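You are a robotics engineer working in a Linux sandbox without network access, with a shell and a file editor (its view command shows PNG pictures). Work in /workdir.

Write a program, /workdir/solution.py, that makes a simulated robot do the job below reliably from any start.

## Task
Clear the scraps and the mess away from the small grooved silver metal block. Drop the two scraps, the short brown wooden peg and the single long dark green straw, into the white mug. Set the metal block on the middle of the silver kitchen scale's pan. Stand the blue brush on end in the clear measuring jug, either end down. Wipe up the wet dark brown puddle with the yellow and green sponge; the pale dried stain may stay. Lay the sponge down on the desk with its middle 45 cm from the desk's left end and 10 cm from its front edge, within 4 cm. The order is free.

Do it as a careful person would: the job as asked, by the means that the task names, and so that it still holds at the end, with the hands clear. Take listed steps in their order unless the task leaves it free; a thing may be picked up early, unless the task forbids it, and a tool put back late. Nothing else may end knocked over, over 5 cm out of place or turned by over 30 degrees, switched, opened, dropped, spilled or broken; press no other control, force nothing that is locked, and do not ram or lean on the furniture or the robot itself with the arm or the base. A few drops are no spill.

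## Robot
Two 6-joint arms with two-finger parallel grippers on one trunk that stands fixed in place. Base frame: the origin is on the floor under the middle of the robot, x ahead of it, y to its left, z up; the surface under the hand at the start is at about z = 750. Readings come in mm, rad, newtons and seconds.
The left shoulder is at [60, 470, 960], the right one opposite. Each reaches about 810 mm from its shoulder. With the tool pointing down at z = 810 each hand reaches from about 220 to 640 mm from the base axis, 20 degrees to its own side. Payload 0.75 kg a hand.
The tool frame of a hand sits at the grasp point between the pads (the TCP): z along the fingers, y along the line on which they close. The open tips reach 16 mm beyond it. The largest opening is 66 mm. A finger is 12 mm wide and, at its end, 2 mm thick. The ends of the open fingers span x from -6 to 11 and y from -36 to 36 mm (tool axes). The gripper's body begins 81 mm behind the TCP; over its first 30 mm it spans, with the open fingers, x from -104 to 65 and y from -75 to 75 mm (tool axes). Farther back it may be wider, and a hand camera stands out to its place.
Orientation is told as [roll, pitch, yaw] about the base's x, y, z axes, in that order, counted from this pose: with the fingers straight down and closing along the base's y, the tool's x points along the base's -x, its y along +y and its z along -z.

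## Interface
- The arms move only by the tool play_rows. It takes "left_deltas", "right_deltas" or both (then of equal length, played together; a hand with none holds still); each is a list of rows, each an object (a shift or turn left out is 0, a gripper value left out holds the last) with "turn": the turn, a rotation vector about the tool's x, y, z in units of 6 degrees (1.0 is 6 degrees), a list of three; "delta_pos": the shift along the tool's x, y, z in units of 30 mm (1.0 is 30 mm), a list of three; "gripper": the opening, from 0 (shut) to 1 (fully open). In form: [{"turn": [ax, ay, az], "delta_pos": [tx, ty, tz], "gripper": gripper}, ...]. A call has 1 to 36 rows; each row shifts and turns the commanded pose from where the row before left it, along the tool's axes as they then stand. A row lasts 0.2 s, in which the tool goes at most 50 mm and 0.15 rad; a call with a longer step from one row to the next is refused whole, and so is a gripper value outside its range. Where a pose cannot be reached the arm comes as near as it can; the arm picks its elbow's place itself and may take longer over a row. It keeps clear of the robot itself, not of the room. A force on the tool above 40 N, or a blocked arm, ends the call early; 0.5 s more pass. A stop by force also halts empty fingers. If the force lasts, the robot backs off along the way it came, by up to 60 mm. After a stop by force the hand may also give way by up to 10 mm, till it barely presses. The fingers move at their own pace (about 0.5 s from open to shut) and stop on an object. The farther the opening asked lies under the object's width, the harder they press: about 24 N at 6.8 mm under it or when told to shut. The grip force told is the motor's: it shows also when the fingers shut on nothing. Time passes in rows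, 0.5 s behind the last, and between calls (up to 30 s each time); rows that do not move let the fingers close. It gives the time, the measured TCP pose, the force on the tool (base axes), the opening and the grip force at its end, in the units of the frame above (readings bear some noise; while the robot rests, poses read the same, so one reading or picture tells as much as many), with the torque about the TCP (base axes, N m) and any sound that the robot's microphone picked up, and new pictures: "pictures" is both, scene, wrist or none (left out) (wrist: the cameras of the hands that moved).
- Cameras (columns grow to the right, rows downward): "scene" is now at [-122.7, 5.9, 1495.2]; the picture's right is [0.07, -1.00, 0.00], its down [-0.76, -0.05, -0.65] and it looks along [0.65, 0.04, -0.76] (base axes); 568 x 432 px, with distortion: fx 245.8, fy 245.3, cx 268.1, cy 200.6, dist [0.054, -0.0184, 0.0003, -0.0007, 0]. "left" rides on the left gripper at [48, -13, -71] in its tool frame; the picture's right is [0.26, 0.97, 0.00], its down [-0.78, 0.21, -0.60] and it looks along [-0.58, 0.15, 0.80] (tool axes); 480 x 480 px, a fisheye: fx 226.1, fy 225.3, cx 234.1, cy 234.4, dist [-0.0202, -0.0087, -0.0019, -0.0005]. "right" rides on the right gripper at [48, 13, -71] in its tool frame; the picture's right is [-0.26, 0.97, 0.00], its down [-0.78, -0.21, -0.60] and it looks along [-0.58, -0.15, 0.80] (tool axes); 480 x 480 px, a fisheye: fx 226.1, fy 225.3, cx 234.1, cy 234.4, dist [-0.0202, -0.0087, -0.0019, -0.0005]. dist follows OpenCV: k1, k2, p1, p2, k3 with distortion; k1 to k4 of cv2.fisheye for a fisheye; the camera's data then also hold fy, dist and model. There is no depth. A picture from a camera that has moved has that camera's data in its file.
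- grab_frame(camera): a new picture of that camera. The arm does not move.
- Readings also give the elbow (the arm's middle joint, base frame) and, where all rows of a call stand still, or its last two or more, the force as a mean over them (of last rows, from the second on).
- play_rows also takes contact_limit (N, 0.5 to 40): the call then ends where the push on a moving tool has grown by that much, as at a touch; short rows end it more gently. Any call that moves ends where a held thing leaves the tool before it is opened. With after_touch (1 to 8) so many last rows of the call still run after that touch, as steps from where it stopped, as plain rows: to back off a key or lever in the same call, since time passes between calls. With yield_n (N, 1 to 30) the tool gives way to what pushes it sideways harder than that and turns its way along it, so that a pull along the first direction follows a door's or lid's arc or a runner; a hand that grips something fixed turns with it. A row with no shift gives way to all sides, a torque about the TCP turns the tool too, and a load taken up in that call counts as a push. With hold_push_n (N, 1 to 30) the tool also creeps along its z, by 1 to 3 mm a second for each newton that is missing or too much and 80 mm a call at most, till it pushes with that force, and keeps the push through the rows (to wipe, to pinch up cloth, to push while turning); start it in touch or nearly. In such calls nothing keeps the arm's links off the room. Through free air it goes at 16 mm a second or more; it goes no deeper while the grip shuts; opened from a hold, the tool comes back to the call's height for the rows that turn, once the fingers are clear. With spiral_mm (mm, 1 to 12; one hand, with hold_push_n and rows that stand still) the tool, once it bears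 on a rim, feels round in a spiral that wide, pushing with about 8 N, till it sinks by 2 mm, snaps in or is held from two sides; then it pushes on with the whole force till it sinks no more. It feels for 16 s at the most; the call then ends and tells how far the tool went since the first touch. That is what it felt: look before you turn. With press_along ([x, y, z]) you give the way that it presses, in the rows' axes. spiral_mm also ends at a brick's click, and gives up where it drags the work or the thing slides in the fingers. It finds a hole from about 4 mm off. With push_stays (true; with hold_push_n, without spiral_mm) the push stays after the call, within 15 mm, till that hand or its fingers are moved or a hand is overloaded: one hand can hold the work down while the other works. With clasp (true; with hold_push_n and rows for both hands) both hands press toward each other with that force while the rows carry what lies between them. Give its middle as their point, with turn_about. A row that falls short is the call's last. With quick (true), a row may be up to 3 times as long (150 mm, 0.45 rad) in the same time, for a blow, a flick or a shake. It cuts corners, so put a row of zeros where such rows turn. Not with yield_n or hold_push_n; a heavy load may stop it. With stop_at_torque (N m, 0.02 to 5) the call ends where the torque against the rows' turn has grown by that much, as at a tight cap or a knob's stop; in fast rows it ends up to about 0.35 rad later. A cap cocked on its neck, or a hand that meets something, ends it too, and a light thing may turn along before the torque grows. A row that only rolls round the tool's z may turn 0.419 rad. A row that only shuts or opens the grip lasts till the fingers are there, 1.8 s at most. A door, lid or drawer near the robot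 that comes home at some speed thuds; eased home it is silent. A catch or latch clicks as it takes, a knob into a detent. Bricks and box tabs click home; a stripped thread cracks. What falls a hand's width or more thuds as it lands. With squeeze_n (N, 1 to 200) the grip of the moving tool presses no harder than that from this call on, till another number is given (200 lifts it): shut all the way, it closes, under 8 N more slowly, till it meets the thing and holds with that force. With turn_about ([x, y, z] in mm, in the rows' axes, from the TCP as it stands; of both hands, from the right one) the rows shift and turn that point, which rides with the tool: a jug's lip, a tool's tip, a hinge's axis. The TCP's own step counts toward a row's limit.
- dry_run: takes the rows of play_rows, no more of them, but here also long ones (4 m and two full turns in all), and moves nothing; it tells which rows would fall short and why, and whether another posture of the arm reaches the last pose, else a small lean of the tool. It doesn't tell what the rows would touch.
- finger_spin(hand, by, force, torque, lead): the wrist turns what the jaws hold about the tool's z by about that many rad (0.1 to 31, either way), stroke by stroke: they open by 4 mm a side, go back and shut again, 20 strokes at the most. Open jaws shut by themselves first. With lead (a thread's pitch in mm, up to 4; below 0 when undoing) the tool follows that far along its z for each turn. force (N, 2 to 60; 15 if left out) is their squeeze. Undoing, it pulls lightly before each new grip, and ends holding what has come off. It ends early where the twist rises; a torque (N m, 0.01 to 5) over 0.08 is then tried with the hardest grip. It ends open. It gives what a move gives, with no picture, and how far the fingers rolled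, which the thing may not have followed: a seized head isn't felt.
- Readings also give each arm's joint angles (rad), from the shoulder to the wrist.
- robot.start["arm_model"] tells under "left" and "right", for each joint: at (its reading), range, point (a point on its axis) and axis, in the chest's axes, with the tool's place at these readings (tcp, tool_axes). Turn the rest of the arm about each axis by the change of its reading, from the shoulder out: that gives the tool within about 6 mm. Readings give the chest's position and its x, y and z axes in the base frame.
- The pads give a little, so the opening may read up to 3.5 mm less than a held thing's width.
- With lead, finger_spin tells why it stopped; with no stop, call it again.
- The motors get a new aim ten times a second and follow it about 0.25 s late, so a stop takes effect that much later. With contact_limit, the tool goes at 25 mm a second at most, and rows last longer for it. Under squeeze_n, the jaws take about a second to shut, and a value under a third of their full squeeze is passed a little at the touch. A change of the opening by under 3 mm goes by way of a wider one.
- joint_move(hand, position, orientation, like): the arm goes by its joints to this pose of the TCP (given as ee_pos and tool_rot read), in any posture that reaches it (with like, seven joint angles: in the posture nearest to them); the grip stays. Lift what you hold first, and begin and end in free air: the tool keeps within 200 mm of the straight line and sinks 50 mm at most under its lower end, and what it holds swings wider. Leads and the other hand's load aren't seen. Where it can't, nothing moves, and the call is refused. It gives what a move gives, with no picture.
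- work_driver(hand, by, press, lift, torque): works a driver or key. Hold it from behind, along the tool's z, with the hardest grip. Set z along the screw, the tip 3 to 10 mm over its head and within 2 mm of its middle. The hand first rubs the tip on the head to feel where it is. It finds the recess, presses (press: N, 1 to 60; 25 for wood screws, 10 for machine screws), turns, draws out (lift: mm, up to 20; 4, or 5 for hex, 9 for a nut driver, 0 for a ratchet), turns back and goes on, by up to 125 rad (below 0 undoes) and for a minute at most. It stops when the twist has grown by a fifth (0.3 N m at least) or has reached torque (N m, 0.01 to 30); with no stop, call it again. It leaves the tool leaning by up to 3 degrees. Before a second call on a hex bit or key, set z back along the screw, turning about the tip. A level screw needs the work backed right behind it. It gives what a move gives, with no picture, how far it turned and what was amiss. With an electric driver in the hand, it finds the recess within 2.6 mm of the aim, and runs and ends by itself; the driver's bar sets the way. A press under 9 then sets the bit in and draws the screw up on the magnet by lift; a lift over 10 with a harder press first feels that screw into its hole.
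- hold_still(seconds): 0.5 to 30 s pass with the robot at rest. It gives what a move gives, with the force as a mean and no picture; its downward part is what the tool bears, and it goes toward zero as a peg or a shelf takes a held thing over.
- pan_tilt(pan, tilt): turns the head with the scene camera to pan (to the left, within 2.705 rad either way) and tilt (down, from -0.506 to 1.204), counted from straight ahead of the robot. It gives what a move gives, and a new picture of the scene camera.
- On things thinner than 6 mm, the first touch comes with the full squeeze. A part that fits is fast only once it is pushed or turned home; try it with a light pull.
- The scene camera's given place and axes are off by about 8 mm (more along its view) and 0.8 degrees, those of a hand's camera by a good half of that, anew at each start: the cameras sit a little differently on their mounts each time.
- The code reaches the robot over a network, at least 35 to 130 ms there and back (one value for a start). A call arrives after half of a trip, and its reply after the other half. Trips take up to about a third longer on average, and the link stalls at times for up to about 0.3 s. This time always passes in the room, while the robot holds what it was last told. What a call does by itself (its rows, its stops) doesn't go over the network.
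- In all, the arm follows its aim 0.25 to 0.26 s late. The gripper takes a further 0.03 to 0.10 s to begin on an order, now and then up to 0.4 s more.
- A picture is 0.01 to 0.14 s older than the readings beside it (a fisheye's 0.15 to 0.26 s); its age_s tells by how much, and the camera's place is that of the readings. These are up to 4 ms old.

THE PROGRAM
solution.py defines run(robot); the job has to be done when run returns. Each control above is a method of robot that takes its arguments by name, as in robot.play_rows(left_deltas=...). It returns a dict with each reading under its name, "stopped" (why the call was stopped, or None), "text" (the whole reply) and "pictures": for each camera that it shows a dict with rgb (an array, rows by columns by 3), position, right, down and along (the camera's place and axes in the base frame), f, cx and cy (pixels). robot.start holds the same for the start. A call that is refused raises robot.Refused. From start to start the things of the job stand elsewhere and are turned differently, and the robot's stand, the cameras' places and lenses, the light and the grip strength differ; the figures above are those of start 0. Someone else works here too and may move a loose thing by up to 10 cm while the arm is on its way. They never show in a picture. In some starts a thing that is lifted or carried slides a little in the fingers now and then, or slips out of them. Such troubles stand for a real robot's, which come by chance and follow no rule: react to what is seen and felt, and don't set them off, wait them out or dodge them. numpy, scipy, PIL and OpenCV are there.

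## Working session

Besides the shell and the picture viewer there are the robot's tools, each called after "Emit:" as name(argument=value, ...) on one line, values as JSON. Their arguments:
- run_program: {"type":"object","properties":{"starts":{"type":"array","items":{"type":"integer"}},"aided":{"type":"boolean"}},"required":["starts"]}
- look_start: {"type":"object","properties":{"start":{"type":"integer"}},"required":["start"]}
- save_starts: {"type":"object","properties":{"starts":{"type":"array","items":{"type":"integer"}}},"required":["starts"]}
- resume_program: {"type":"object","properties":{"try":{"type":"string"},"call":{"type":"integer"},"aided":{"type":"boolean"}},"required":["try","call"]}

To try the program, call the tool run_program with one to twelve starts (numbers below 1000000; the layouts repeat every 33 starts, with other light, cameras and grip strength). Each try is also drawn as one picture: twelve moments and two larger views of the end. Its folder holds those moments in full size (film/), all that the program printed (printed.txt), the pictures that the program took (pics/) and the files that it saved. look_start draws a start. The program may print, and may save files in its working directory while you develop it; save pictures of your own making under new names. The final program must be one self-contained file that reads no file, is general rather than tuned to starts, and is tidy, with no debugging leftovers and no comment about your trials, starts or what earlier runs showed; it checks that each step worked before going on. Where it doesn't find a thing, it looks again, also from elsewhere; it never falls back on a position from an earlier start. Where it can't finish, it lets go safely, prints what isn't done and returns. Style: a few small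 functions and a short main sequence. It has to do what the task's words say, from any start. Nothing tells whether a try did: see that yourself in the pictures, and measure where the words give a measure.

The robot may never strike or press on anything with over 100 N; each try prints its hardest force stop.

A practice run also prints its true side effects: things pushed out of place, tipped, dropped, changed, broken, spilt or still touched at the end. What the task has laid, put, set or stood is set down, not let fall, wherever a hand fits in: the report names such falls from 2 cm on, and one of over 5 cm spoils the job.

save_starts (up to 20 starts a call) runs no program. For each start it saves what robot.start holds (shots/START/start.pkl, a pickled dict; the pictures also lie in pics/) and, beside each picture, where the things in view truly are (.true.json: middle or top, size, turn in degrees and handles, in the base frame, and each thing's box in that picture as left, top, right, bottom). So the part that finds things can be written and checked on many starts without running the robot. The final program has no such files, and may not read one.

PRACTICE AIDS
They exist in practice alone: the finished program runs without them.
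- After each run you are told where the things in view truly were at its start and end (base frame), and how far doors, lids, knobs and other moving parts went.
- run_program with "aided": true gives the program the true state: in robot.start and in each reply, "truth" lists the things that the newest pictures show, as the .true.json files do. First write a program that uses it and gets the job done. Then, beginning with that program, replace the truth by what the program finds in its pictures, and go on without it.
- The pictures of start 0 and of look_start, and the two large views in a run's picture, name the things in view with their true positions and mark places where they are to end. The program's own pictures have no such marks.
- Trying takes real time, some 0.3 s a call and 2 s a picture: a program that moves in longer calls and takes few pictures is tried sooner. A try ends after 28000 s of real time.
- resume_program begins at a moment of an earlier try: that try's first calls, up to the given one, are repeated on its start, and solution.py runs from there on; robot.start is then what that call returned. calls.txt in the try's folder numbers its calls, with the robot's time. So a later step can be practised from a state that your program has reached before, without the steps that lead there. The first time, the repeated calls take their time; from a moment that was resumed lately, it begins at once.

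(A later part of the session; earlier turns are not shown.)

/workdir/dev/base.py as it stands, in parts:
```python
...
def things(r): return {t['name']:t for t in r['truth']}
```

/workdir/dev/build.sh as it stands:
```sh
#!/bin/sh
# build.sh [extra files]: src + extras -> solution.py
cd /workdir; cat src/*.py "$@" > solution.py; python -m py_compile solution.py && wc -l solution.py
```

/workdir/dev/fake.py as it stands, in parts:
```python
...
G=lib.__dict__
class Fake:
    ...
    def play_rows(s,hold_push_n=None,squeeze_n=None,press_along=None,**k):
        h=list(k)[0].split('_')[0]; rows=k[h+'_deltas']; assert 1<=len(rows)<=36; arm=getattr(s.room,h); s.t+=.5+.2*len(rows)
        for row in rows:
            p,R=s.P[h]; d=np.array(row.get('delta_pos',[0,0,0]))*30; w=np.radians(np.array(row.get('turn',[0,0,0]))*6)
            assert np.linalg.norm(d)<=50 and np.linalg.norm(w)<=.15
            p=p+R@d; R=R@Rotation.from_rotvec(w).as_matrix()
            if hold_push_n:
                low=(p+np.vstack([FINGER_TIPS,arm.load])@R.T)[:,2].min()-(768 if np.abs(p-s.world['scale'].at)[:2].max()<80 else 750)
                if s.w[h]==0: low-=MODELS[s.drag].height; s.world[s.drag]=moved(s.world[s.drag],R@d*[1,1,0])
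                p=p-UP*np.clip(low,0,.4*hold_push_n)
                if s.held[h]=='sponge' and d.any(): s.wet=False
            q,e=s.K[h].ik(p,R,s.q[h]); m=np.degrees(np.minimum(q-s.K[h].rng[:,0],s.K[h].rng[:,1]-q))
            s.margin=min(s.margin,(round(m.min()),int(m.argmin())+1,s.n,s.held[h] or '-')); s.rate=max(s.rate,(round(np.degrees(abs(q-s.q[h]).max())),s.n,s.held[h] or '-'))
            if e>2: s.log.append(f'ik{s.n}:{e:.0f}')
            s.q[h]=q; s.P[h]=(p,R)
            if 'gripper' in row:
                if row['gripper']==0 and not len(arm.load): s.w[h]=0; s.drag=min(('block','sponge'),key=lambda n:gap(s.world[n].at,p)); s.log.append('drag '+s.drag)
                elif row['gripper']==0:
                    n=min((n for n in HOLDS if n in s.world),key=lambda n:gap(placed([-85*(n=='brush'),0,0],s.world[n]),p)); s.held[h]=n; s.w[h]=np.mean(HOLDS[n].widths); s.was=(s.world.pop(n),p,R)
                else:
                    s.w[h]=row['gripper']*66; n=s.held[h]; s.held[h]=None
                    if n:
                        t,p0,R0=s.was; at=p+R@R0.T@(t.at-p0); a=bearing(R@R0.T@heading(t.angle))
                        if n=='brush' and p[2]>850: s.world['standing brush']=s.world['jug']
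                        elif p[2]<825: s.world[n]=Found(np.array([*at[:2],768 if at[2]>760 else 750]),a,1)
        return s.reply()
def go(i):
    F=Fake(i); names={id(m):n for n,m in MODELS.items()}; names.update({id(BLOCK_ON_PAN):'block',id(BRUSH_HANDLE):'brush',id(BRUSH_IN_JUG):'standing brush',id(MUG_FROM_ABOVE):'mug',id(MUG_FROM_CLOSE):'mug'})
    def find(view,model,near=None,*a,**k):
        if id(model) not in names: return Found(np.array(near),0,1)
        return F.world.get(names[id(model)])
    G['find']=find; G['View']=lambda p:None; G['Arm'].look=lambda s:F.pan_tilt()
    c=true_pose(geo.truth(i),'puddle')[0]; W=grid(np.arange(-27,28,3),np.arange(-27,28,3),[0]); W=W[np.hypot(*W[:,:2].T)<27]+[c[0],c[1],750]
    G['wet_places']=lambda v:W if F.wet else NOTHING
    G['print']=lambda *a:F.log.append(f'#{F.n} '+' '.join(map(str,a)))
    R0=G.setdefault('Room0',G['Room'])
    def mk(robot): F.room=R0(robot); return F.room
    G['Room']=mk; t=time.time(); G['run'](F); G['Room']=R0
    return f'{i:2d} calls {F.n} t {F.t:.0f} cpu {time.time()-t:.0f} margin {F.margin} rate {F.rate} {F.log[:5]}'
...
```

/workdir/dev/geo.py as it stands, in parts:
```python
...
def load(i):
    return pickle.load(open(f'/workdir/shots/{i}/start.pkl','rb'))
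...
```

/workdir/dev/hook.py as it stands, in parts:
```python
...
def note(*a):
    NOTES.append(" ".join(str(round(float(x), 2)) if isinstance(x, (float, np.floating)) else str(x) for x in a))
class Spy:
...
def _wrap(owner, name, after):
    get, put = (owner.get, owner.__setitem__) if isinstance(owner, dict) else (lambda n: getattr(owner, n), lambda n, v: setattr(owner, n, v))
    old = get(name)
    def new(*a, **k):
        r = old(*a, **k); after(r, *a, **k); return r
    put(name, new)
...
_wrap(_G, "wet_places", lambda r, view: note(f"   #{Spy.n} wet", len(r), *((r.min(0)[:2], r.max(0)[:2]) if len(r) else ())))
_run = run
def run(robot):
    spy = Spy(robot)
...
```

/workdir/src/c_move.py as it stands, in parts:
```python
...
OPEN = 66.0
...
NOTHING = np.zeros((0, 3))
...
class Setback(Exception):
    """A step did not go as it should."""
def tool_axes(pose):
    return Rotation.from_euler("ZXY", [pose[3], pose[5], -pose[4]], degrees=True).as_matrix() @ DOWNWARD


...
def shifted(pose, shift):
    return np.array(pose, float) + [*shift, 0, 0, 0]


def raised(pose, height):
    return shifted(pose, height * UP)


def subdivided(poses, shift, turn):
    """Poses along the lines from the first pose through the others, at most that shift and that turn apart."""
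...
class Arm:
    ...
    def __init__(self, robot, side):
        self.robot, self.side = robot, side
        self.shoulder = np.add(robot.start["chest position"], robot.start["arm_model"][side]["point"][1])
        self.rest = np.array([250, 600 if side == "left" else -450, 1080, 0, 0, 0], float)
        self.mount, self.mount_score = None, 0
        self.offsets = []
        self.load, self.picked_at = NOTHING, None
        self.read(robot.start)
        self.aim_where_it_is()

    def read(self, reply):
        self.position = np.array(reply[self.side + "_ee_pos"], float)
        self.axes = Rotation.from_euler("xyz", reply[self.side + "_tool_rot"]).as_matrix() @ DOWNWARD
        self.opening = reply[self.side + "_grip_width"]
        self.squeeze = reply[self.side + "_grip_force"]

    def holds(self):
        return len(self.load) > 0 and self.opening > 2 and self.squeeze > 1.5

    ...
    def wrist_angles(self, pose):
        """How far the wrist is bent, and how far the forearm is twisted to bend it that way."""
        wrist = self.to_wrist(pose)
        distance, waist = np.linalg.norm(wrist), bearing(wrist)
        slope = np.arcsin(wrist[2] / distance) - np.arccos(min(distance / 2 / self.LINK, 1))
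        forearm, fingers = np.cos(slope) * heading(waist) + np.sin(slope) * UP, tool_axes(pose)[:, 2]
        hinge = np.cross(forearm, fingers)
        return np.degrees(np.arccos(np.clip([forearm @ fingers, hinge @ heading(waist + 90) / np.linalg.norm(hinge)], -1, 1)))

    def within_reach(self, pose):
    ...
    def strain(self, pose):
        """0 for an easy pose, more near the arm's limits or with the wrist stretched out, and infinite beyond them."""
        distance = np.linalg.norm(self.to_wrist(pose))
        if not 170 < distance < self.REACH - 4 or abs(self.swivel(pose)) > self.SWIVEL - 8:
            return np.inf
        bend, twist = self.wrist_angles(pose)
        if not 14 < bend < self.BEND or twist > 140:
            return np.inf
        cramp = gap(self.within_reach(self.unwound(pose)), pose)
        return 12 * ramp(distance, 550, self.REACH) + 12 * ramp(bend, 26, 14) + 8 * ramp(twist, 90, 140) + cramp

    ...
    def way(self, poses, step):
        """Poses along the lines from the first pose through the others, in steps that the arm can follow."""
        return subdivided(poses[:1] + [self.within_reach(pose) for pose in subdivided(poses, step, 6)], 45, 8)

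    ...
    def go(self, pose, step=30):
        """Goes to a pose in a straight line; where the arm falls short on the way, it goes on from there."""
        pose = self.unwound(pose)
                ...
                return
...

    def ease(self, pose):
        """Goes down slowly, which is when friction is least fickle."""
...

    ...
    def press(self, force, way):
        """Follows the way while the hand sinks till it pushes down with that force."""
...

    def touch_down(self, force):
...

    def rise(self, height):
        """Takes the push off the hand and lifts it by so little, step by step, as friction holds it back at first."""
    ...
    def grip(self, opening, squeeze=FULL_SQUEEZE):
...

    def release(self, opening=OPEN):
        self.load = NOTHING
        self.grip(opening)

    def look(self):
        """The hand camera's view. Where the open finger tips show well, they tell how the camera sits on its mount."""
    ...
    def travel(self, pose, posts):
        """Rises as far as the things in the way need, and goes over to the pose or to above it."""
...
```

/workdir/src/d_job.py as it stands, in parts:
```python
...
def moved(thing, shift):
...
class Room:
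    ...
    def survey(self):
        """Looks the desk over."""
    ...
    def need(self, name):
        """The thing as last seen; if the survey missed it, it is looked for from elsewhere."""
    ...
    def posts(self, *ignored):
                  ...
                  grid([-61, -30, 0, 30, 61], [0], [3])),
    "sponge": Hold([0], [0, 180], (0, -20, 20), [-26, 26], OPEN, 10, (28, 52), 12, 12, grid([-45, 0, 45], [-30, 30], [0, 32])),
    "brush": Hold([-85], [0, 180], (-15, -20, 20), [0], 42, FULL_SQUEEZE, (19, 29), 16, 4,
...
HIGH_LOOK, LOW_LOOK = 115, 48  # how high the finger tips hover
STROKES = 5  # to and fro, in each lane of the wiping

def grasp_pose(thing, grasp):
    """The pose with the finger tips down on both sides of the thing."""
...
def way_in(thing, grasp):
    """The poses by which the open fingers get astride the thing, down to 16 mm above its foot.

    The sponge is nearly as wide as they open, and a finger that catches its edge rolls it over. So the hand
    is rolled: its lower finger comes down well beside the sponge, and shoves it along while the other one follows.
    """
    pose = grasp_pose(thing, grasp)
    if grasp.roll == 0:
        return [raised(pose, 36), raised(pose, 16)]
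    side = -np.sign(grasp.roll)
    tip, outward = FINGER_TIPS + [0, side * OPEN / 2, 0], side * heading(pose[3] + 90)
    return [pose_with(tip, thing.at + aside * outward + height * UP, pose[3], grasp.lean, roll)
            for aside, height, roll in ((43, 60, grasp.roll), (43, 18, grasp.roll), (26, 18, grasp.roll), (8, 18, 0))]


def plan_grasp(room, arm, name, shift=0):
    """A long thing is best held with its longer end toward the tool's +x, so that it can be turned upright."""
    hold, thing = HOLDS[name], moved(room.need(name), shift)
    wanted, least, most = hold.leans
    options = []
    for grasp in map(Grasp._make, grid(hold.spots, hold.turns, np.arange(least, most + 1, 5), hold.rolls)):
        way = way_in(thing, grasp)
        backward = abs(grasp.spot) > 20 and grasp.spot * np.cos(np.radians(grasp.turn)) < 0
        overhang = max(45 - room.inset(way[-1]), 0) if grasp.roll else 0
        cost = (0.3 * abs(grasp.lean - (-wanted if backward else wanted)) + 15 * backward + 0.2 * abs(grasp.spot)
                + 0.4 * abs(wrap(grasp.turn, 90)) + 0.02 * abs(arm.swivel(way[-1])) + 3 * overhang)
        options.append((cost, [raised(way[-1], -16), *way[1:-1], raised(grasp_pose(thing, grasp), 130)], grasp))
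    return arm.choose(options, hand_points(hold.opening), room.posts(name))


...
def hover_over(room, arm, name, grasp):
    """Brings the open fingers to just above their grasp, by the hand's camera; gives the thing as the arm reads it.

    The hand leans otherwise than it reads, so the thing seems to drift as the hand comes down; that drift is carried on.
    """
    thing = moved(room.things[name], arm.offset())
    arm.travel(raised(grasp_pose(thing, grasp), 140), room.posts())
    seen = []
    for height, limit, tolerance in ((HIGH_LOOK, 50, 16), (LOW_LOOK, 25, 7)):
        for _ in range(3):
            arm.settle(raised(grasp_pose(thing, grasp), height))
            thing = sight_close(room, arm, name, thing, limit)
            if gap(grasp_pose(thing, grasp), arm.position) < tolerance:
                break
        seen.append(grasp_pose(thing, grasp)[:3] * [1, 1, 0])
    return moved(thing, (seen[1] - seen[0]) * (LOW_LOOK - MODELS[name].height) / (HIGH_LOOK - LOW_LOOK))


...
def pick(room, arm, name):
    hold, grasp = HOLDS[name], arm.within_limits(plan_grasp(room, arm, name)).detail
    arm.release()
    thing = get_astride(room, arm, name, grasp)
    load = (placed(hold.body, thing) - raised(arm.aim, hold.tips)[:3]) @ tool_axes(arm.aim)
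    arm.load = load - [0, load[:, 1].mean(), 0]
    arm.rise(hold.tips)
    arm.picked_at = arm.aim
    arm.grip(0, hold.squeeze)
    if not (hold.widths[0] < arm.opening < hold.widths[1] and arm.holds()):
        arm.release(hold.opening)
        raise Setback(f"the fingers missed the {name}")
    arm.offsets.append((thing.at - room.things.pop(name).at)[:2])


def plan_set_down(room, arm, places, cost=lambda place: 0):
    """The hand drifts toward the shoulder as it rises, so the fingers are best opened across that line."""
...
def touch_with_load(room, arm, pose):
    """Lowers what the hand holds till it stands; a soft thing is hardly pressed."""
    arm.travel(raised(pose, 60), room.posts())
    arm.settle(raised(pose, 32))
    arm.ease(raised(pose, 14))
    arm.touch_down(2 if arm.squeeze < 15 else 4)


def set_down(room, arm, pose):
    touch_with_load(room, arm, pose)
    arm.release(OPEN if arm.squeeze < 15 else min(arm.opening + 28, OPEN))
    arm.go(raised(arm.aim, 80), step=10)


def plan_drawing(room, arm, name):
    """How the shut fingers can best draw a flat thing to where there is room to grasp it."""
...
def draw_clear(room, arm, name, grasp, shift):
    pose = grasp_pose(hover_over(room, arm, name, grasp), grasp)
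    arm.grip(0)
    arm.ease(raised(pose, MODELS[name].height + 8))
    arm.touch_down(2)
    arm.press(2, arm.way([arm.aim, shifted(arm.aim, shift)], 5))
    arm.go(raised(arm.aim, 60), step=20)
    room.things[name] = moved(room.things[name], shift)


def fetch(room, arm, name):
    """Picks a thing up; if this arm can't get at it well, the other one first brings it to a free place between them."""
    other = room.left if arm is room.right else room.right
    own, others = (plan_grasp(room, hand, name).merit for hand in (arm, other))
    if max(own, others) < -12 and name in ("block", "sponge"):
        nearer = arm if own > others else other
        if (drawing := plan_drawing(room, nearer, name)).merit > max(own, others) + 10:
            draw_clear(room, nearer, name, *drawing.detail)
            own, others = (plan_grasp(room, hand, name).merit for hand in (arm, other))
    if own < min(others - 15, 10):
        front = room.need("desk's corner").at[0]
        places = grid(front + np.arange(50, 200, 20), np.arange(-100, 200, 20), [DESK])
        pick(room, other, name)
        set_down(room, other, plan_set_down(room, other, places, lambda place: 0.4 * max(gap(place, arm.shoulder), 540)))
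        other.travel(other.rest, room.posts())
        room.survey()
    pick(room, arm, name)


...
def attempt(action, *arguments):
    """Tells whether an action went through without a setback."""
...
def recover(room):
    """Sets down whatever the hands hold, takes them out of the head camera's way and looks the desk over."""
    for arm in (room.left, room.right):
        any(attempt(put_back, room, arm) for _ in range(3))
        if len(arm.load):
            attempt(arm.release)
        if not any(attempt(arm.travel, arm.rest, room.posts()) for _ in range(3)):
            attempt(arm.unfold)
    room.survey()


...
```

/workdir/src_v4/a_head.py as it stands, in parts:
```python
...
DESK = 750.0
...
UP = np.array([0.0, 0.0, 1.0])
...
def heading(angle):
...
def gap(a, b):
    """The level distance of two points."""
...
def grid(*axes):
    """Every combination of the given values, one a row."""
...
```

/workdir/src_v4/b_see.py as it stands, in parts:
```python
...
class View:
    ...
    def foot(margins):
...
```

```bash
cd /workdir; cp -r src src_v5; python - <<'E'
import re
p='src/c_move.py'; s=open(p).read()
s=s.replace("self.load, self.picked_at = NOTHING, None","self.held, self.load, self.picked_at = None, NOTHING, None")
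s=s.replace("return len(self.load) > 0 and self.opening > 2","return self.held is not None and self.opening > 2")
s=s.replace("""        self.load = NOTHING
        self.grip(opening)""","""        self.held, self.load = None, NOTHING
        self.grip(opening)""")
open(p,'w').write(s)
p='src/d_job.py'; s=open(p).read()
def rep(a,b):
    global s
    assert s.count(a)==1,(s.count(a),a)
    s=s.replace(a,b)
rep("[-26, 26], OPEN, 10, (28, 52), 12, 12,","[-28, 28], OPEN, 10, (28, 52), 12, 12,")
rep('''"""The poses by which the open fingers get astride the thing, down to 16 mm above its foot.''','''"""The poses by which the open fingers get astride the thing, down to about 16 mm above its foot.''')
rep("""            for aside, height, roll in ((43, 60, grasp.roll), (43, 18, grasp.roll), (26, 18, grasp.roll), (8, 18, 0))]""",
"""            for aside, height, roll in ((47, 60, grasp.roll), (47, 30, grasp.roll), (47, 16, grasp.roll), (21, 16, grasp.roll), (6, 16, 0))]""")
rep("[raised(way[-1], -16), *way[1:-1], raised","[raised(way[-1], -16), *way[2:-1], raised")
rep("""    way = way_in(thing, grasp)
    for pose in way[:1] + (subdivided(way, 7, 4) if grasp.roll else way[1:]):
        arm.ease(pose)
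    arm.touch_down(4)
""","""    high, low, *shoving = way_in(thing, grasp)
    arm.ease(high)
    arm.ease(low)
    if shoving:
        arm.touch_down(2)
        arm.rise(11)
        for pose in [raised(pose, arm.aim[2] - shoving[0][2]) for pose in subdivided(shoving, 7, 4)]:
            arm.ease(pose)
    arm.touch_down(4)
""")
rep("    arm.load = load - [0, load[:, 1].mean(), 0]\n","    arm.held, arm.load = name, load - [0, load[:, 1].mean(), 0]\n")
rep("    for height, limit, tolerance in ((HIGH_LOOK, 50, 16), (LOW_LOOK, 25, 7)):","    for height, limit, tolerance in ((HIGH_LOOK, 50, 16), (LOW_LOOK, 25, 7)):")
rep("""    arm.touch_down(2 if arm.squeeze < 15 else 4)


def set_down(room, arm, pose):
    touch_with_load(room, arm, pose)
    arm.release(OPEN if arm.squeeze < 15 else min(arm.opening + 28, OPEN))
    arm.go(raised(arm.aim, 80), step=10)
""","""    arm.touch_down(2 if arm.held == "sponge" else 4)


def sponge_share(view):
    return np.maximum(view.maps["green"], view.maps["yellow"]).mean()


def leave_sponge(arm):
    \"\"\"The sponge may stay wedged between the open fingers; then the desk pushes it flat again.\"\"\"
    for _ in range(3):
        arm.rise(4)
        arm.release()
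        share = sponge_share(arm.look())
        arm.go(raised(arm.aim, 65), step=10)
        if sponge_share(arm.look()) < 0.7 * share:
            return
        arm.ease(raised(arm.aim, -45))
        arm.touch_down(4)
    raise Setback("the sponge sticks between the fingers")


def set_down(room, arm, pose):
    touch_with_load(room, arm, pose)
    if arm.held == "sponge":
        leave_sponge(arm)
    else:
        arm.release(min(arm.opening + 28, OPEN))
        arm.go(raised(arm.aim, 80), step=10)
""")
rep("""    arm.touch_down(2)
    arm.press(2, arm.way([arm.aim, shifted(arm.aim, shift)], 5))
    arm.go(raised(arm.aim, 60), step=20)
    room.things[name] = moved(room.things[name], shift)


def fetch(room, arm, name):
    \"\"\"Picks a thing up; if this arm can't get at it well, the other one first brings it to a free place between them.\"\"\"
    other = room.left if arm is room.right else room.right
    own, others = (plan_grasp(room, hand, name).merit for hand in (arm, other))
    if max(own, others) < -12 and name in ("block", "sponge"):
        nearer = arm if own > others else other
        if (drawing := plan_drawing(room, nearer, name)).merit > max(own, others) + 10:
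            draw_clear(room, nearer, name, *drawing.detail)
            own, others = (plan_grasp(room, hand, name).merit for hand in (arm, other))
    if own < min(others - 15, 10):
        front = room.need("desk's corner").at[0]
        places = grid(front + np.arange(50, 200, 20), np.arange(-100, 200, 20), [DESK])
        pick(room, other, name)
        set_down(room, other, plan_set_down(room, other, places, lambda place: 0.4 * max(gap(place, arm.shoulder), 540)))
        other.travel(other.rest, room.posts())
        room.survey()
    pick(room, arm, name)
""","""    arm.touch_down(DRAWING_PUSH[name])
    arm.press(DRAWING_PUSH[name], arm.way([arm.aim, shifted(arm.aim, shift)], 5))
    arm.go(raised(arm.aim, 60), step=20)


def make_room(room, name):
    \"\"\"Draws a flat thing away from its neighbours while neither hand can get at it well.\"\"\"
    for _ in range(2):
        arm, merit = max(((arm, plan_grasp(room, arm, name).merit) for arm in (room.left, room.right)), key=lambda pair: pair[1])
        if merit > -12 or (drawing := plan_drawing(room, arm, name)).merit <= merit + 10:
            return
        draw_clear(room, arm, name, *drawing.detail)
        arm.travel(arm.rest, room.posts())
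        room.survey()


def fetch(room, arm, name):
    \"\"\"Picks a thing up; if this arm can't get at it well, the other one first brings it to a free place between them.\"\"\"
    if name in DRAWING_PUSH:
        make_room(room, name)
    other = room.left if arm is room.right else room.right
    if plan_grasp(room, arm, name).merit < min(plan_grasp(room, other, name).merit - 15, 10):
        front = room.need("desk's corner").at[0]
        places = grid(front + np.arange(50, 200, 20), np.arange(-100, 200, 20), [DESK])
        pick(room, other, name)
        set_down(room, other, plan_set_down(room, other, places, lambda place: 0.4 * max(gap(place, arm.shoulder), 540)))
        other.travel(other.rest, room.posts())
        room.survey()
    pick(room, arm, name)
""")
rep("STROKES = 5  #","DRAWING_PUSH = {\"block\": 2, \"sponge\": 5}  # newtons\nSTROKES = 5  #")
rep("        if len(arm.load):\n            attempt(arm.release)","        if arm.held:\n            attempt(arm.release)")
open(p,'w').write(s)
p='dev/hook.py'; s=open(p).read()
rep("_run = run\n","_wrap(_G, \"sponge_share\", lambda r, view: note(f\"   #{Spy.n} share\", float(r) * 100))\n_run = run\n")
open(p,'w').write(s)
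p='dev/fake.py'; s=open(p).read()
rep("G['View']=lambda p:None;","G['View']=lambda p:None; G['sponge_share']=lambda v:1/(1+F.P['left'][0][2]+F.P['right'][0][2]-1780)**2;")
rep("'gripper']==0 and not len(arm.load)","'gripper']==0 and not arm.held")
open(p,'w').write(s)
E
dev/build.sh dev/hook.py; cat dev/lib.py | head -30; nproc; cd dev; timeout 550 python fake.py 0 3 19 22 8 16
```

```text
1233 solution.py
import glob,sys,os,pickle,time
os.chdir('/workdir'); sys.path.insert(0,'/workdir/dev')
import geo
from montage import montage
for f in sorted(glob.glob('/workdir/src/*.py')): exec(compile(open(f).read(),f,'exec'))
np.set_printoptions(precision=1,suppress=True,linewidth=220)
NAMES={'straw':'long drinking straw','peg':'dowel','block':'aluminium offcut','sponge':'sponge','scale':'kitchen scale pan','brush':'dish brush','mug':'mug','jug':'measuring jug'}
def true_pose(T,name):
    if name=='puddle': return np.array(T['desk front strip']['top'])-[340,-450,0]+[280,280,0],0
    if name=='corner': return np.array(T['desk front strip']['top'])-[340,-450,0]+[210,500,0],0
    t=T[NAMES[name]]; c=np.array(t.get('centre',t.get('top')),float); a=t.get('yaw',0)
    if name in('straw','peg'): a+=90
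    if name=='scale': c=c-[18,0,0]; a=0
    if name=='mug': c=c-19*heading(a)
    if name=='jug': c=c-14.5*heading(a)
    if name=='sponge':
        k=np.array(t['corners']); d=k[1]-k[0]; a=bearing(d)+(0 if np.hypot(*d[:2])>75 else 90)
    return c,a
2
 0 calls 451 t 664 cpu 7 margin (15, 2, 12, '-') rate (16, 344, 'brush') ['#451 Not done: the sponge is not in its place']
 3 calls 464 t 678 cpu 8 margin (10, 2, 36, '-') rate (15, 359, 'brush') ['drag sponge', '#464 Not done: the sponge is not in its place']
19 calls 532 t 808 cpu 21 margin (8, 2, 37, '-') rate (18, 328, '-') ['drag sponge', 'drag sponge', 'drag sponge', 'drag sponge', '#532 Not done: the sponge is not in its place']
22 calls 534 t 799 cpu 19 margin (11, 2, 37, '-') rate (16, 412, 'brush') ['drag sponge', 'drag sponge', 'drag sponge', 'drag sponge', '#534 Not done: the sponge is not in its place']
 8 calls 512 t 804 cpu 18 margin (-5, 6, 101, '-') rate (17, 404, 'brush') ['drag sponge', 'drag sponge', 'drag sponge', 'drag sponge', '#512 Not done: the sponge is not in its place']
16 calls 479 t 719 cpu 17 margin (10, 2, 38, '-') rate (15, 371, 'brush') ['#479 Not done: the sponge is not in its place']
```

```bash
cd /workdir; python - <<'E'
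p='dev/fake.py'; s=open(p).read()
s=s.replace("s.was=(s.world.pop(n),p,R)","t=s.world.pop(n); s.was=(moved(t,-R[:,1]*((t.at-p)@R[:,1])*[1,1,0]),p,R)")
s=s.replace("s.log.append('drag '+s.drag)","s.log.append(f'drag{s.n} '+s.drag)")
open(p,'w').write(s)
E
cd dev; timeout 570 python fake.py
```

```text
 0 calls 173 t 271 cpu 3 margin (15, 2, 12, '-') rate (16, 158, 'brush') ['#173 All done.']
 1 calls 174 t 280 cpu 4 margin (10, 2, 13, '-') rate (14, 142, '-') ['#174 All done.']
 2 calls 174 t 269 cpu 3 margin (8, 2, 13, '-') rate (15, 159, 'brush') ['#174 All done.']
 3 calls 186 t 284 cpu 7 margin (10, 2, 36, '-') rate (15, 171, 'brush') ['drag89 sponge', '#186 All done.']
 4 calls 173 t 269 cpu 3 margin (10, 2, 12, '-') rate (16, 171, '-') ['#173 All done.']
 5 calls 174 t 262 cpu 3 margin (8, 2, 13, '-') rate (18, 159, 'brush') ['#174 All done.']
 6 calls 198 t 313 cpu 6 margin (13, 5, 17, 'block') rate (15, 183, 'brush') ['#198 All done.']
 7 calls 199 t 299 cpu 6 margin (10, 2, 38, '-') rate (21, 184, 'brush') ['#199 All done.']
 8 calls 175 t 295 cpu 4 margin (-5, 6, 101, '-') rate (17, 160, 'brush') ['#175 All done.']
 9 calls 174 t 264 cpu 3 margin (19, 2, 13, '-') rate (21, 110, '-') ['#174 All done.']
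10 calls 199 t 331 cpu 6 margin (11, 5, 17, 'block') rate (20, 183, 'brush') ['#199 All done.']
11 calls 200 t 314 cpu 7 margin (16, 2, 126, '-') rate (29, 1, '-') ['#200 All done.']
12 calls 173 t 269 cpu 3 margin (12, 2, 133, 'sponge') rate (16, 108, '-') ['#173 All done.']
13 calls 173 t 272 cpu 4 margin (11, 5, 158, 'brush') rate (17, 171, '-') ['#173 All done.']
14 calls 199 t 303 cpu 4 margin (13, 5, 0, '-') rate (20, 184, 'brush') ['#199 All done.']
15 calls 199 t 317 cpu 6 margin (-117, 6, 196, '-') rate (57, 137, '-') ['#199 All done.']
16 calls 200 t 331 cpu 10 margin (10, 2, 38, '-') rate (15, 185, 'brush') ['#200 All done.']
17 calls 174 t 269 cpu 4 margin (11, 2, 13, '-') rate (16, 159, 'brush') ['#174 All done.']
18 calls 174 t 266 cpu 4 margin (9, 2, 13, '-') rate (15, 159, 'brush') ['#174 All done.']
19 calls 212 t 330 cpu 7 margin (8, 2, 37, '-') rate (16, 197, 'brush') ['drag115 sponge', '#212 All done.']
20 calls 174 t 275 cpu 3 margin (10, 2, 13, '-') rate (19, 1, '-') ['#174 All done.']
21 calls 199 t 312 cpu 5 margin (10, 2, 38, '-') rate (15, 184, 'brush') ['#199 All done.']
22 calls 211 t 331 cpu 8 margin (11, 2, 37, '-') rate (16, 196, 'brush') ['drag114 sponge', '#211 All done.']
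23 calls 199 t 300 cpu 5 margin (11, 2, 38, '-') rate (16, 136, '-') ['#199 All done.']
24 calls 174 t 270 cpu 4 margin (9, 2, 13, '-') rate (16, 159, 'brush') ['#174 All done.']
25 calls 172 t 276 cpu 4 margin (12, 2, 12, '-') rate (16, 157, 'brush') ['#172 All done.']
26 calls 201 t 314 cpu 6 margin (10, 2, 38, '-') rate (16, 186, 'brush') ['#201 All done.']
27 calls 174 t 274 cpu 3 margin (11, 2, 37, '-') rate (12, 172, '-') ['#174 All done.']
28 calls 172 t 278 cpu 4 margin (20, 5, 1, '-') rate (15, 157, 'brush') ['#172 All done.']
29 calls 175 t 272 cpu 3 margin (11, 2, 13, '-') rate (16, 160, 'brush') ['#175 All done.']
30 calls 199 t 301 cpu 5 margin (10, 2, 38, '-') rate (17, 184, 'brush') ['#199 All done.']
31 calls 199 t 307 cpu 6 margin (10, 2, 38, '-') rate (26, 1, '-') ['#199 All done.']
32 calls 200 t 320 cpu 6 margin (20, 2, 38, '-') rate (16, 185, 'brush') ['#200 All done.']
```

```bash
cd /workdir/dev; cat > t_f2.py <<'E'
from fake import *
import fake
old=Fake.play_rows
def new(s,**k):
    r=old(s,**k); h=[a for a in k if 'deltas' in a][0].split('_')[0]
    if lo<=s.n<=hi: print(s.n,h,len(k[h+'_deltas']),getattr(s.room,h).aim,np.degrees(s.q[h]).round(),s.held[h], getattr(s.room,h).wrist_angles(getattr(s.room,h).aim))
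    return r
Fake.play_rows=new
for i,lo,hi in ((15,112,140),(8,88,112)): print(go(i))
print(np.degrees(Fake(0).K['left'].rng))
E
python t_f2.py
```

```text
112 left 3 [ 250.  600. 1080.    0.    0.    0.] [-34. -24. 110.  -0.  94. -34.] None [94.8  0. ]
113 left 10 [390.  422.2 905.9  14.7  20.    0. ] [ 14.  -6. 131. -15.  38.  39.] None [39.4 14.9]
114 left 1 [390.  422.2 908.9  14.7  20.    0. ] [ 14.  -7. 131. -15.  39.  39.] None [40.1 14.7]
115 left 2 [390.  422.2 880.9  14.7  20.    0. ] [ 14.  -3. 133. -17.  33.  42.] None [34.1 17. ]
117 left 5 [390.  422.2 813.9  14.7  20.    0. ] [ 14.   8. 137. -30.  19.  55.] None [20.2 28.3]
119 left 3 [390.  422.2 813.9  14.7  20.    0. ] [ 14.   8. 137. -30.  19.  55.] None [20.2 28.3]
120 left 5 [383.5 446.7 839.5  14.7  20.  -28. ] [-11.   3. 144.  71.  26. -55.] None [26.5 68.7]
121 left 3 [383.5 446.7 809.5  14.7  20.  -28. ] [-11.  10. 145.  87.  25. -72.] None [24.8 83.9]
122 left 10 [383.5 446.7 809.5  14.7  20.  -28. ] [-11.  12. 145.  91.  25. -77.] None [24.8 83.9]
123 left 10 [383.5 446.7 801.5  14.7  20.  -28. ] [-11.  14. 145.  95.  25. -81.] None [24.6 88.1]
124 left 10 [383.5 446.7 793.5  14.7  20.  -28. ] [-11.  15. 145.  99.  25. -86.] None [24.6 92.3]
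125 left 10 [383.5 446.7 785.5  14.7  20.  -28. ] [-11.  17. 145. 103.  25. -90.] None [24.8 96.4]
126 left 10 [383.5 446.7 777.5  14.7  20.  -28. ] [-11.  19. 144. 107.  26. -94.] None [ 25.  100.4]
127 left 10 [383.5 446.7 769.5  14.7  20.  -28. ] [-11.  21. 144. 109.  26. -97.] None [ 25.4 104.2]
128 left 10 [383.5 446.7 764.   14.7  20.  -28. ] [-11.  21. 144. 109.  26. -97.] None [ 25.8 106.7]
129 left 2 [383.5 446.7 779.   14.7  20.  -28. ] [-11.  17. 145. 102.  25. -89.] None [25.  99.7]
130 left 1 [385.2 440.4 779.   14.7  20.  -28. ] [ -9.  17. 144. 104.  25. -89.] None [ 24.5 101.2]
131 left 1 [386.8 434.1 779.   14.7  20.  -28. ] [ -8.  17. 144. 105.  24. -89.] None [ 23.9 102.7]
132 left 1 [388.5 427.8 779.   14.7  20.  -28. ] [ -6.  17. 144. 107.  24. -89.] None [ 23.4 104.2]
133 left 1 [390.2 421.6 779.   14.7  20.  -28. ] [ -5.  17. 144. 108.  23. -90.] None [ 22.9 105.7]
134 left 1 [391.1 417.9 777.1  14.7  20.  -24. ] [ -1.  17. 143. 109.  18. -88.] None [ 17.6 105.8]
135 left 1 [392.1 414.3 775.1  14.7  20.  -20. ] [  3.  16. 142. 110.  13. -87.] None [ 12.2 104.5]
136 left 1 [393.  410.6 773.2  14.7  20.  -16. ] [  6.  16. 141. 107.   7. -82.] None [ 7.  98.1]
137 left 1 [394.  407.  771.2  14.7  20.  -12. ] [  9.  17. 140.  84.   2. -57.] None [ 2.6 58.4]
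138 left 1 [394.9 403.4 769.3  14.7  20.   -8. ] [  13.   17.  139.  141.   -4. -113.] None [ 4.6 30.8]
139 left 1 [395.9 399.7 767.3  14.7  20.   -4. ] [  16.   18.  137.  131.   -9. -101.] None [ 9.5 44.8]
140 left 1 [396.9 396.1 765.4  14.7  20.    0. ] [ 19.  19. 135. 129. -14. -98.] None [14.6 48.2]
15 calls 199 t 317 cpu 5 margin (-117, 6, 196, '-') rate (57, 137, '-') ['#199 All done.']
88 left 20 [ 489.2  366.9  905.9 -113.6   20.     0. ] [   5.   25.   87.   20.   75. -115.] None [75.7 19.6]
89 left 1 [ 489.2  366.9  908.9 -113.6   20.     0. ] [   5.   25.   87.   20.   76. -115.] None [76.1 19.5]
90 left 2 [ 489.2  366.9  880.9 -113.6   20.     0. ] [   5.   27.   89.   20.   72. -116.] None [72.  19.9]
92 left 5 [ 489.2  366.9  813.9 -113.6   20.     0. ] [   5.   33.   92.   21.   62. -120.] None [62.9 21.4]
94 left 3 [ 489.2  366.9  813.9 -113.6   20.     0. ] [   5.   33.   92.   21.   62. -120.] None [62.9 21.4]
95 left 5 [ 466.   377.   839.5 -113.6   20.    28. ] [  -1.   18.  119.   53.   38. -161.] None [38.5 52.5]
96 left 3 [ 466.   377.   809.5 -113.6   20.    28. ] [  -1.   23.  120.   59.   35. -169.] None [35.6 58.1]
97 left 10 [ 466.   377.   809.5 -113.6   20.    28. ] [  -1.   24.  120.   61.   34. -171.] None [35.6 58.1]
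98 left 10 [ 466.   377.   801.5 -113.6   20.    28. ] [  -1.   25.  120.   62.   34. -173.] None [34.9 59.7]
99 left 10 [ 466.   377.   793.5 -113.6   20.    28. ] [  -1.   27.  120.   64.   33. -175.] None [34.2 61.4]
100 left 10 [ 466.   377.   785.5 -113.6   20.    28. ] [  -1.   28.  120.   66.   33. -177.] None [33.6 63.1]
101 left 10 [ 466.   377.   777.5 -113.6   20.    28. ] [  -1.   29.  120.   68.   32. -179.] None [33.1 64.8]
102 left 10 [ 466.   377.   769.5 -113.6   20.    28. ] [  -1.   30.  120.   69.   32. -180.] None [32.6 66.6]
103 left 10 [ 466.   377.   764.  -113.6   20.    28. ] [  -1.   30.  120.   69.   32. -180.] None [32.2 67.8]
104 left 2 [ 466.   377.   779.  -113.6   20.    28. ] [  -1.   28.  120.   66.   33. -176.] None [33.2 64.5]
105 left 1 [ 472.   374.4  779.  -113.6   20.    28. ] [  -0.   28.  119.   65.   33. -175.] None [33.3 63.7]
106 left 1 [ 478.   371.8  779.  -113.6   20.    28. ] [   0.   29.  117.   64.   33. -174.] None [33.4 62.8]
107 left 1 [ 483.9  369.2  779.  -113.6   20.    28. ] [   0.   30.  116.   63.   33. -172.] None [33.5 62. ]
108 left 1 [ 489.9  366.6  779.  -113.6   20.    28. ] [   1.   30.  114.   62.   33. -171.] None [33.7 61.2]
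109 left 1 [ 493.3  365.1  777.1 -113.6   20.    24. ] [   2.   31.  111.   53.   35. -160.] None [35.6 52.2]
110 left 1 [ 496.8  363.6  775.1 -113.6   20.    20. ] [   3.   33.  107.   45.   38. -150.] None [38.4 44.4]
111 left 1 [ 500.2  362.1  773.2 -113.6   20.    16. ] [   3.   34.  103.   38.   41. -142.] None [41.9 37.9]
112 left 1 [ 503.7  360.6  771.2 -113.6   20.    12. ] [   4.   36.   99.   33.   45. -135.] None [45.9 32.6]
 8 calls 175 t 295 cpu 4 margin (-5, 6, 101, '-') rate (17, 160, 'brush') ['#175 All done.']
[[-175.  175.]
 [-104.   70.]
 [   2.  178.]
 [-175.  175.]
 [-105.  126.]
 [-175.  175.]]
```

```bash
cd /workdir; python - <<'E'
def rep(a,b):
    global s
    assert s.count(a)==1,(s.count(a),a)
    s=s.replace(a,b)
p='src/c_move.py'; s=open(p).read()
rep('''"""How far the wrist is bent, and how far the forearm is twisted to bend it that way."""''','''"""How far the wrist is bent, how far the forearm is twisted to bend it that way, and how far the hand is spun."""''')
rep("""        forearm, fingers = np.cos(slope) * heading(waist) + np.sin(slope) * UP, tool_axes(pose)[:, 2]
        hinge = np.cross(forearm, fingers)
        return np.degrees(np.arccos(np.clip([forearm @ fingers, hinge @ heading(waist + 90) / np.linalg.norm(hinge)], -1, 1)))
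""","""        forearm, (_, jaws, fingers) = np.cos(slope) * heading(waist) + np.sin(slope) * UP, tool_axes(pose).T
        hinge = np.cross(forearm, fingers)
        hinge /= np.linalg.norm(hinge)
        return np.degrees(np.arccos(np.clip([forearm @ fingers, hinge @ heading(waist + 90), hinge @ jaws], -1, 1)))
""")
rep("""        bend, twist = self.wrist_angles(pose)
        if not 14 < bend < self.BEND or twist > 140:""","""        bend, twist, spin = self.wrist_angles(pose)
        if not 14 < bend < self.BEND or twist > 140 or spin > self.SWIVEL:""")
open(p,'w').write(s)
p='src/d_job.py'; s=open(p).read()
rep("""        options.append((cost, [raised(way[-1], -16), *way[2:-1], raised(grasp_pose(thing, grasp), 130)], grasp))""",
"""        poses = [raised(way[-1], -16), raised(grasp_pose(thing, grasp), 130), *subdivided(way[1:], 30, 10)]
        options.append((cost, poses, grasp))""")
open(p,'w').write(s)
E
cd dev; timeout 570 python fake.py 15 8 3 19 22 16 11; python t_plan.py
```

```text
15 calls 199 t 318 cpu 5 margin (8, 2, 21, 'block') rate (18, 137, '-') ['#199 All done.']
 8 calls 175 t 291 cpu 4 margin (11, 5, 17, 'block') rate (17, 160, 'brush') ['#175 All done.']
 3 calls 186 t 284 cpu 7 margin (10, 2, 36, '-') rate (15, 171, 'brush') ['drag89 sponge', '#186 All done.']
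19 calls 212 t 330 cpu 10 margin (8, 2, 37, '-') rate (16, 197, 'brush') ['drag115 sponge', '#212 All done.']
22 calls 211 t 331 cpu 8 margin (11, 2, 37, '-') rate (16, 196, 'brush') ['drag114 sponge', '#211 All done.']
16 calls 200 t 331 cpu 13 margin (10, 2, 38, '-') rate (15, 185, 'brush') ['#200 All done.']
11 calls 200 t 314 cpu 5 margin (16, 2, 126, '-') rate (29, 1, '-') ['#200 All done.']
 0 bl  m 11 r 22 l 25 ro  0 | sp  m 40 r 53 l  5 ro-28 inset 47>74
 1 bl  m 21 r 17 l 15 ro  0 | sp  m 43 r 62 l-10 ro-28 inset 111>135
 2 bl  m 32 r 33 l 25 ro  0 | sp  m 49 r 47 l  0 ro-28 inset 50>73
 3 bl  m 26 r 28 l 25 ro  0 | sp  m-71 r -0 l -5 ro-28 inset 98>123 DRAW m39 r29 by [-22.5  39. ] then 29
 4 bl  m 16 r 20 l 25 ro  0 | sp  m 47 r 65 l  0 ro 28 inset 49>66
 5 bl  m 13 r 11 l 25 ro  0 | sp  m 31 r 47 l 10 ro-28 inset 85>110
 6 bl* m 32 r 30 l-20 ro  0 | sp  m 47 r 62 l -5 ro-28 inset 80>57
 7 bl* m 47 r 32 l  0 ro  0 | sp  m 28 r 21 l-10 ro-28 inset 67>94
 8 bl  m -8 r  2 l-20 ro  0 DRAW m6 r13 by [-45.   0.] then 23 | sp  m 38 r 56 l-20 ro-28 inset 136>140
 9 bl  m 12 r  9 l 25 ro  0 | sp  m 48 r 79 l -5 ro-28 inset 42>59
10 bl* m 14 r 22 l-20 ro  0 | sp  m 49 r 63 l  0 ro-28 inset 75>94
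11 bl* m 30 r 13 l  5 ro  0 | sp  m 26 r 35 l 20 ro-28 inset 107>115
12 bl  m 32 r  7 l 25 ro  0 | sp  m 46 r 58 l-10 ro-28 inset 53>65
13 bl  m 32 r 28 l 25 ro  0 | sp  m 26 r 36 l-15 ro-28 inset 62>82
14 bl* m 31 r 26 l 15 ro  0 | sp  m 46 r 60 l  0 ro-28 inset 101>86
15 bl* m 23 r 12 l-20 ro  0 | sp  m  5 r 13 l 10 ro-28 inset 77>103
16 bl* m-15 r  4 l 25 ro  0 DRAW m-12 r6 by [-65.   37.5] then 45 | sp  m 36 r 58 l-20 ro 28 inset 40>55
17 bl  m 13 r 12 l 25 ro  0 | sp  m 47 r 24 l  5 ro-28 inset 39>66
18 bl  m 29 r 26 l 25 ro  0 | sp  m 49 r 67 l  0 ro 28 inset 80>59
19 bl* m 35 r  8 l-10 ro  0 | sp  m-25 r 14 l  0 ro-28 inset 93>120 DRAW m43 r29 by [ 0. 45.] then 43
20 bl  m 28 r 24 l 20 ro  0 | sp  m 44 r 60 l  0 ro 28 inset 89>65
21 bl* m 43 r 25 l  0 ro  0 | sp  m 45 r 24 l-10 ro 28 inset 83>82
22 bl* m 23 r 17 l-20 ro  0 | sp  m-123 r-26 l 10 ro 28 inset 117>90 DRAW m27 r48 by [37.5 65. ] then 28
23 bl* m 46 r 28 l  0 ro  0 | sp  m 46 r 47 l  5 ro 28 inset 85>61
24 bl  m 26 r 16 l 25 ro  0 | sp  m 31 r 20 l  5 ro 28 inset 71>44
25 bl  m 16 r 16 l 25 ro  0 | sp  m 45 r 66 l-10 ro 28 inset 47>45
26 bl* m 41 r 22 l  0 ro  0 | sp  m 50 r 79 l  0 ro 28 inset 86>59
27 bl  m  6 r  5 l  0 ro  0 | sp  m 25 r 29 l-20 ro-28 inset 54>79
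28 bl  m 16 r 12 l 25 ro  0 | sp  m 50 r 74 l  0 ro-28 inset 50>75
29 bl  m 19 r 16 l 25 ro  0 | sp  m 33 r 30 l  5 ro-28 inset 48>72
30 bl* m 42 r 27 l  0 ro  0 | sp  m 35 r 63 l-20 ro 28 inset 68>42
31 bl* m 45 r 28 l -5 ro  0 | sp  m 28 r 10 l -5 ro-28 inset 102>129
32 bl* m 41 r 26 l 10 ro  0 | sp  m 27 r 39 l-10 ro-28 inset 71>93
```

```bash
cd /workdir; dev/build.sh dev/hook.py
```

```text
1235 solution.py
```

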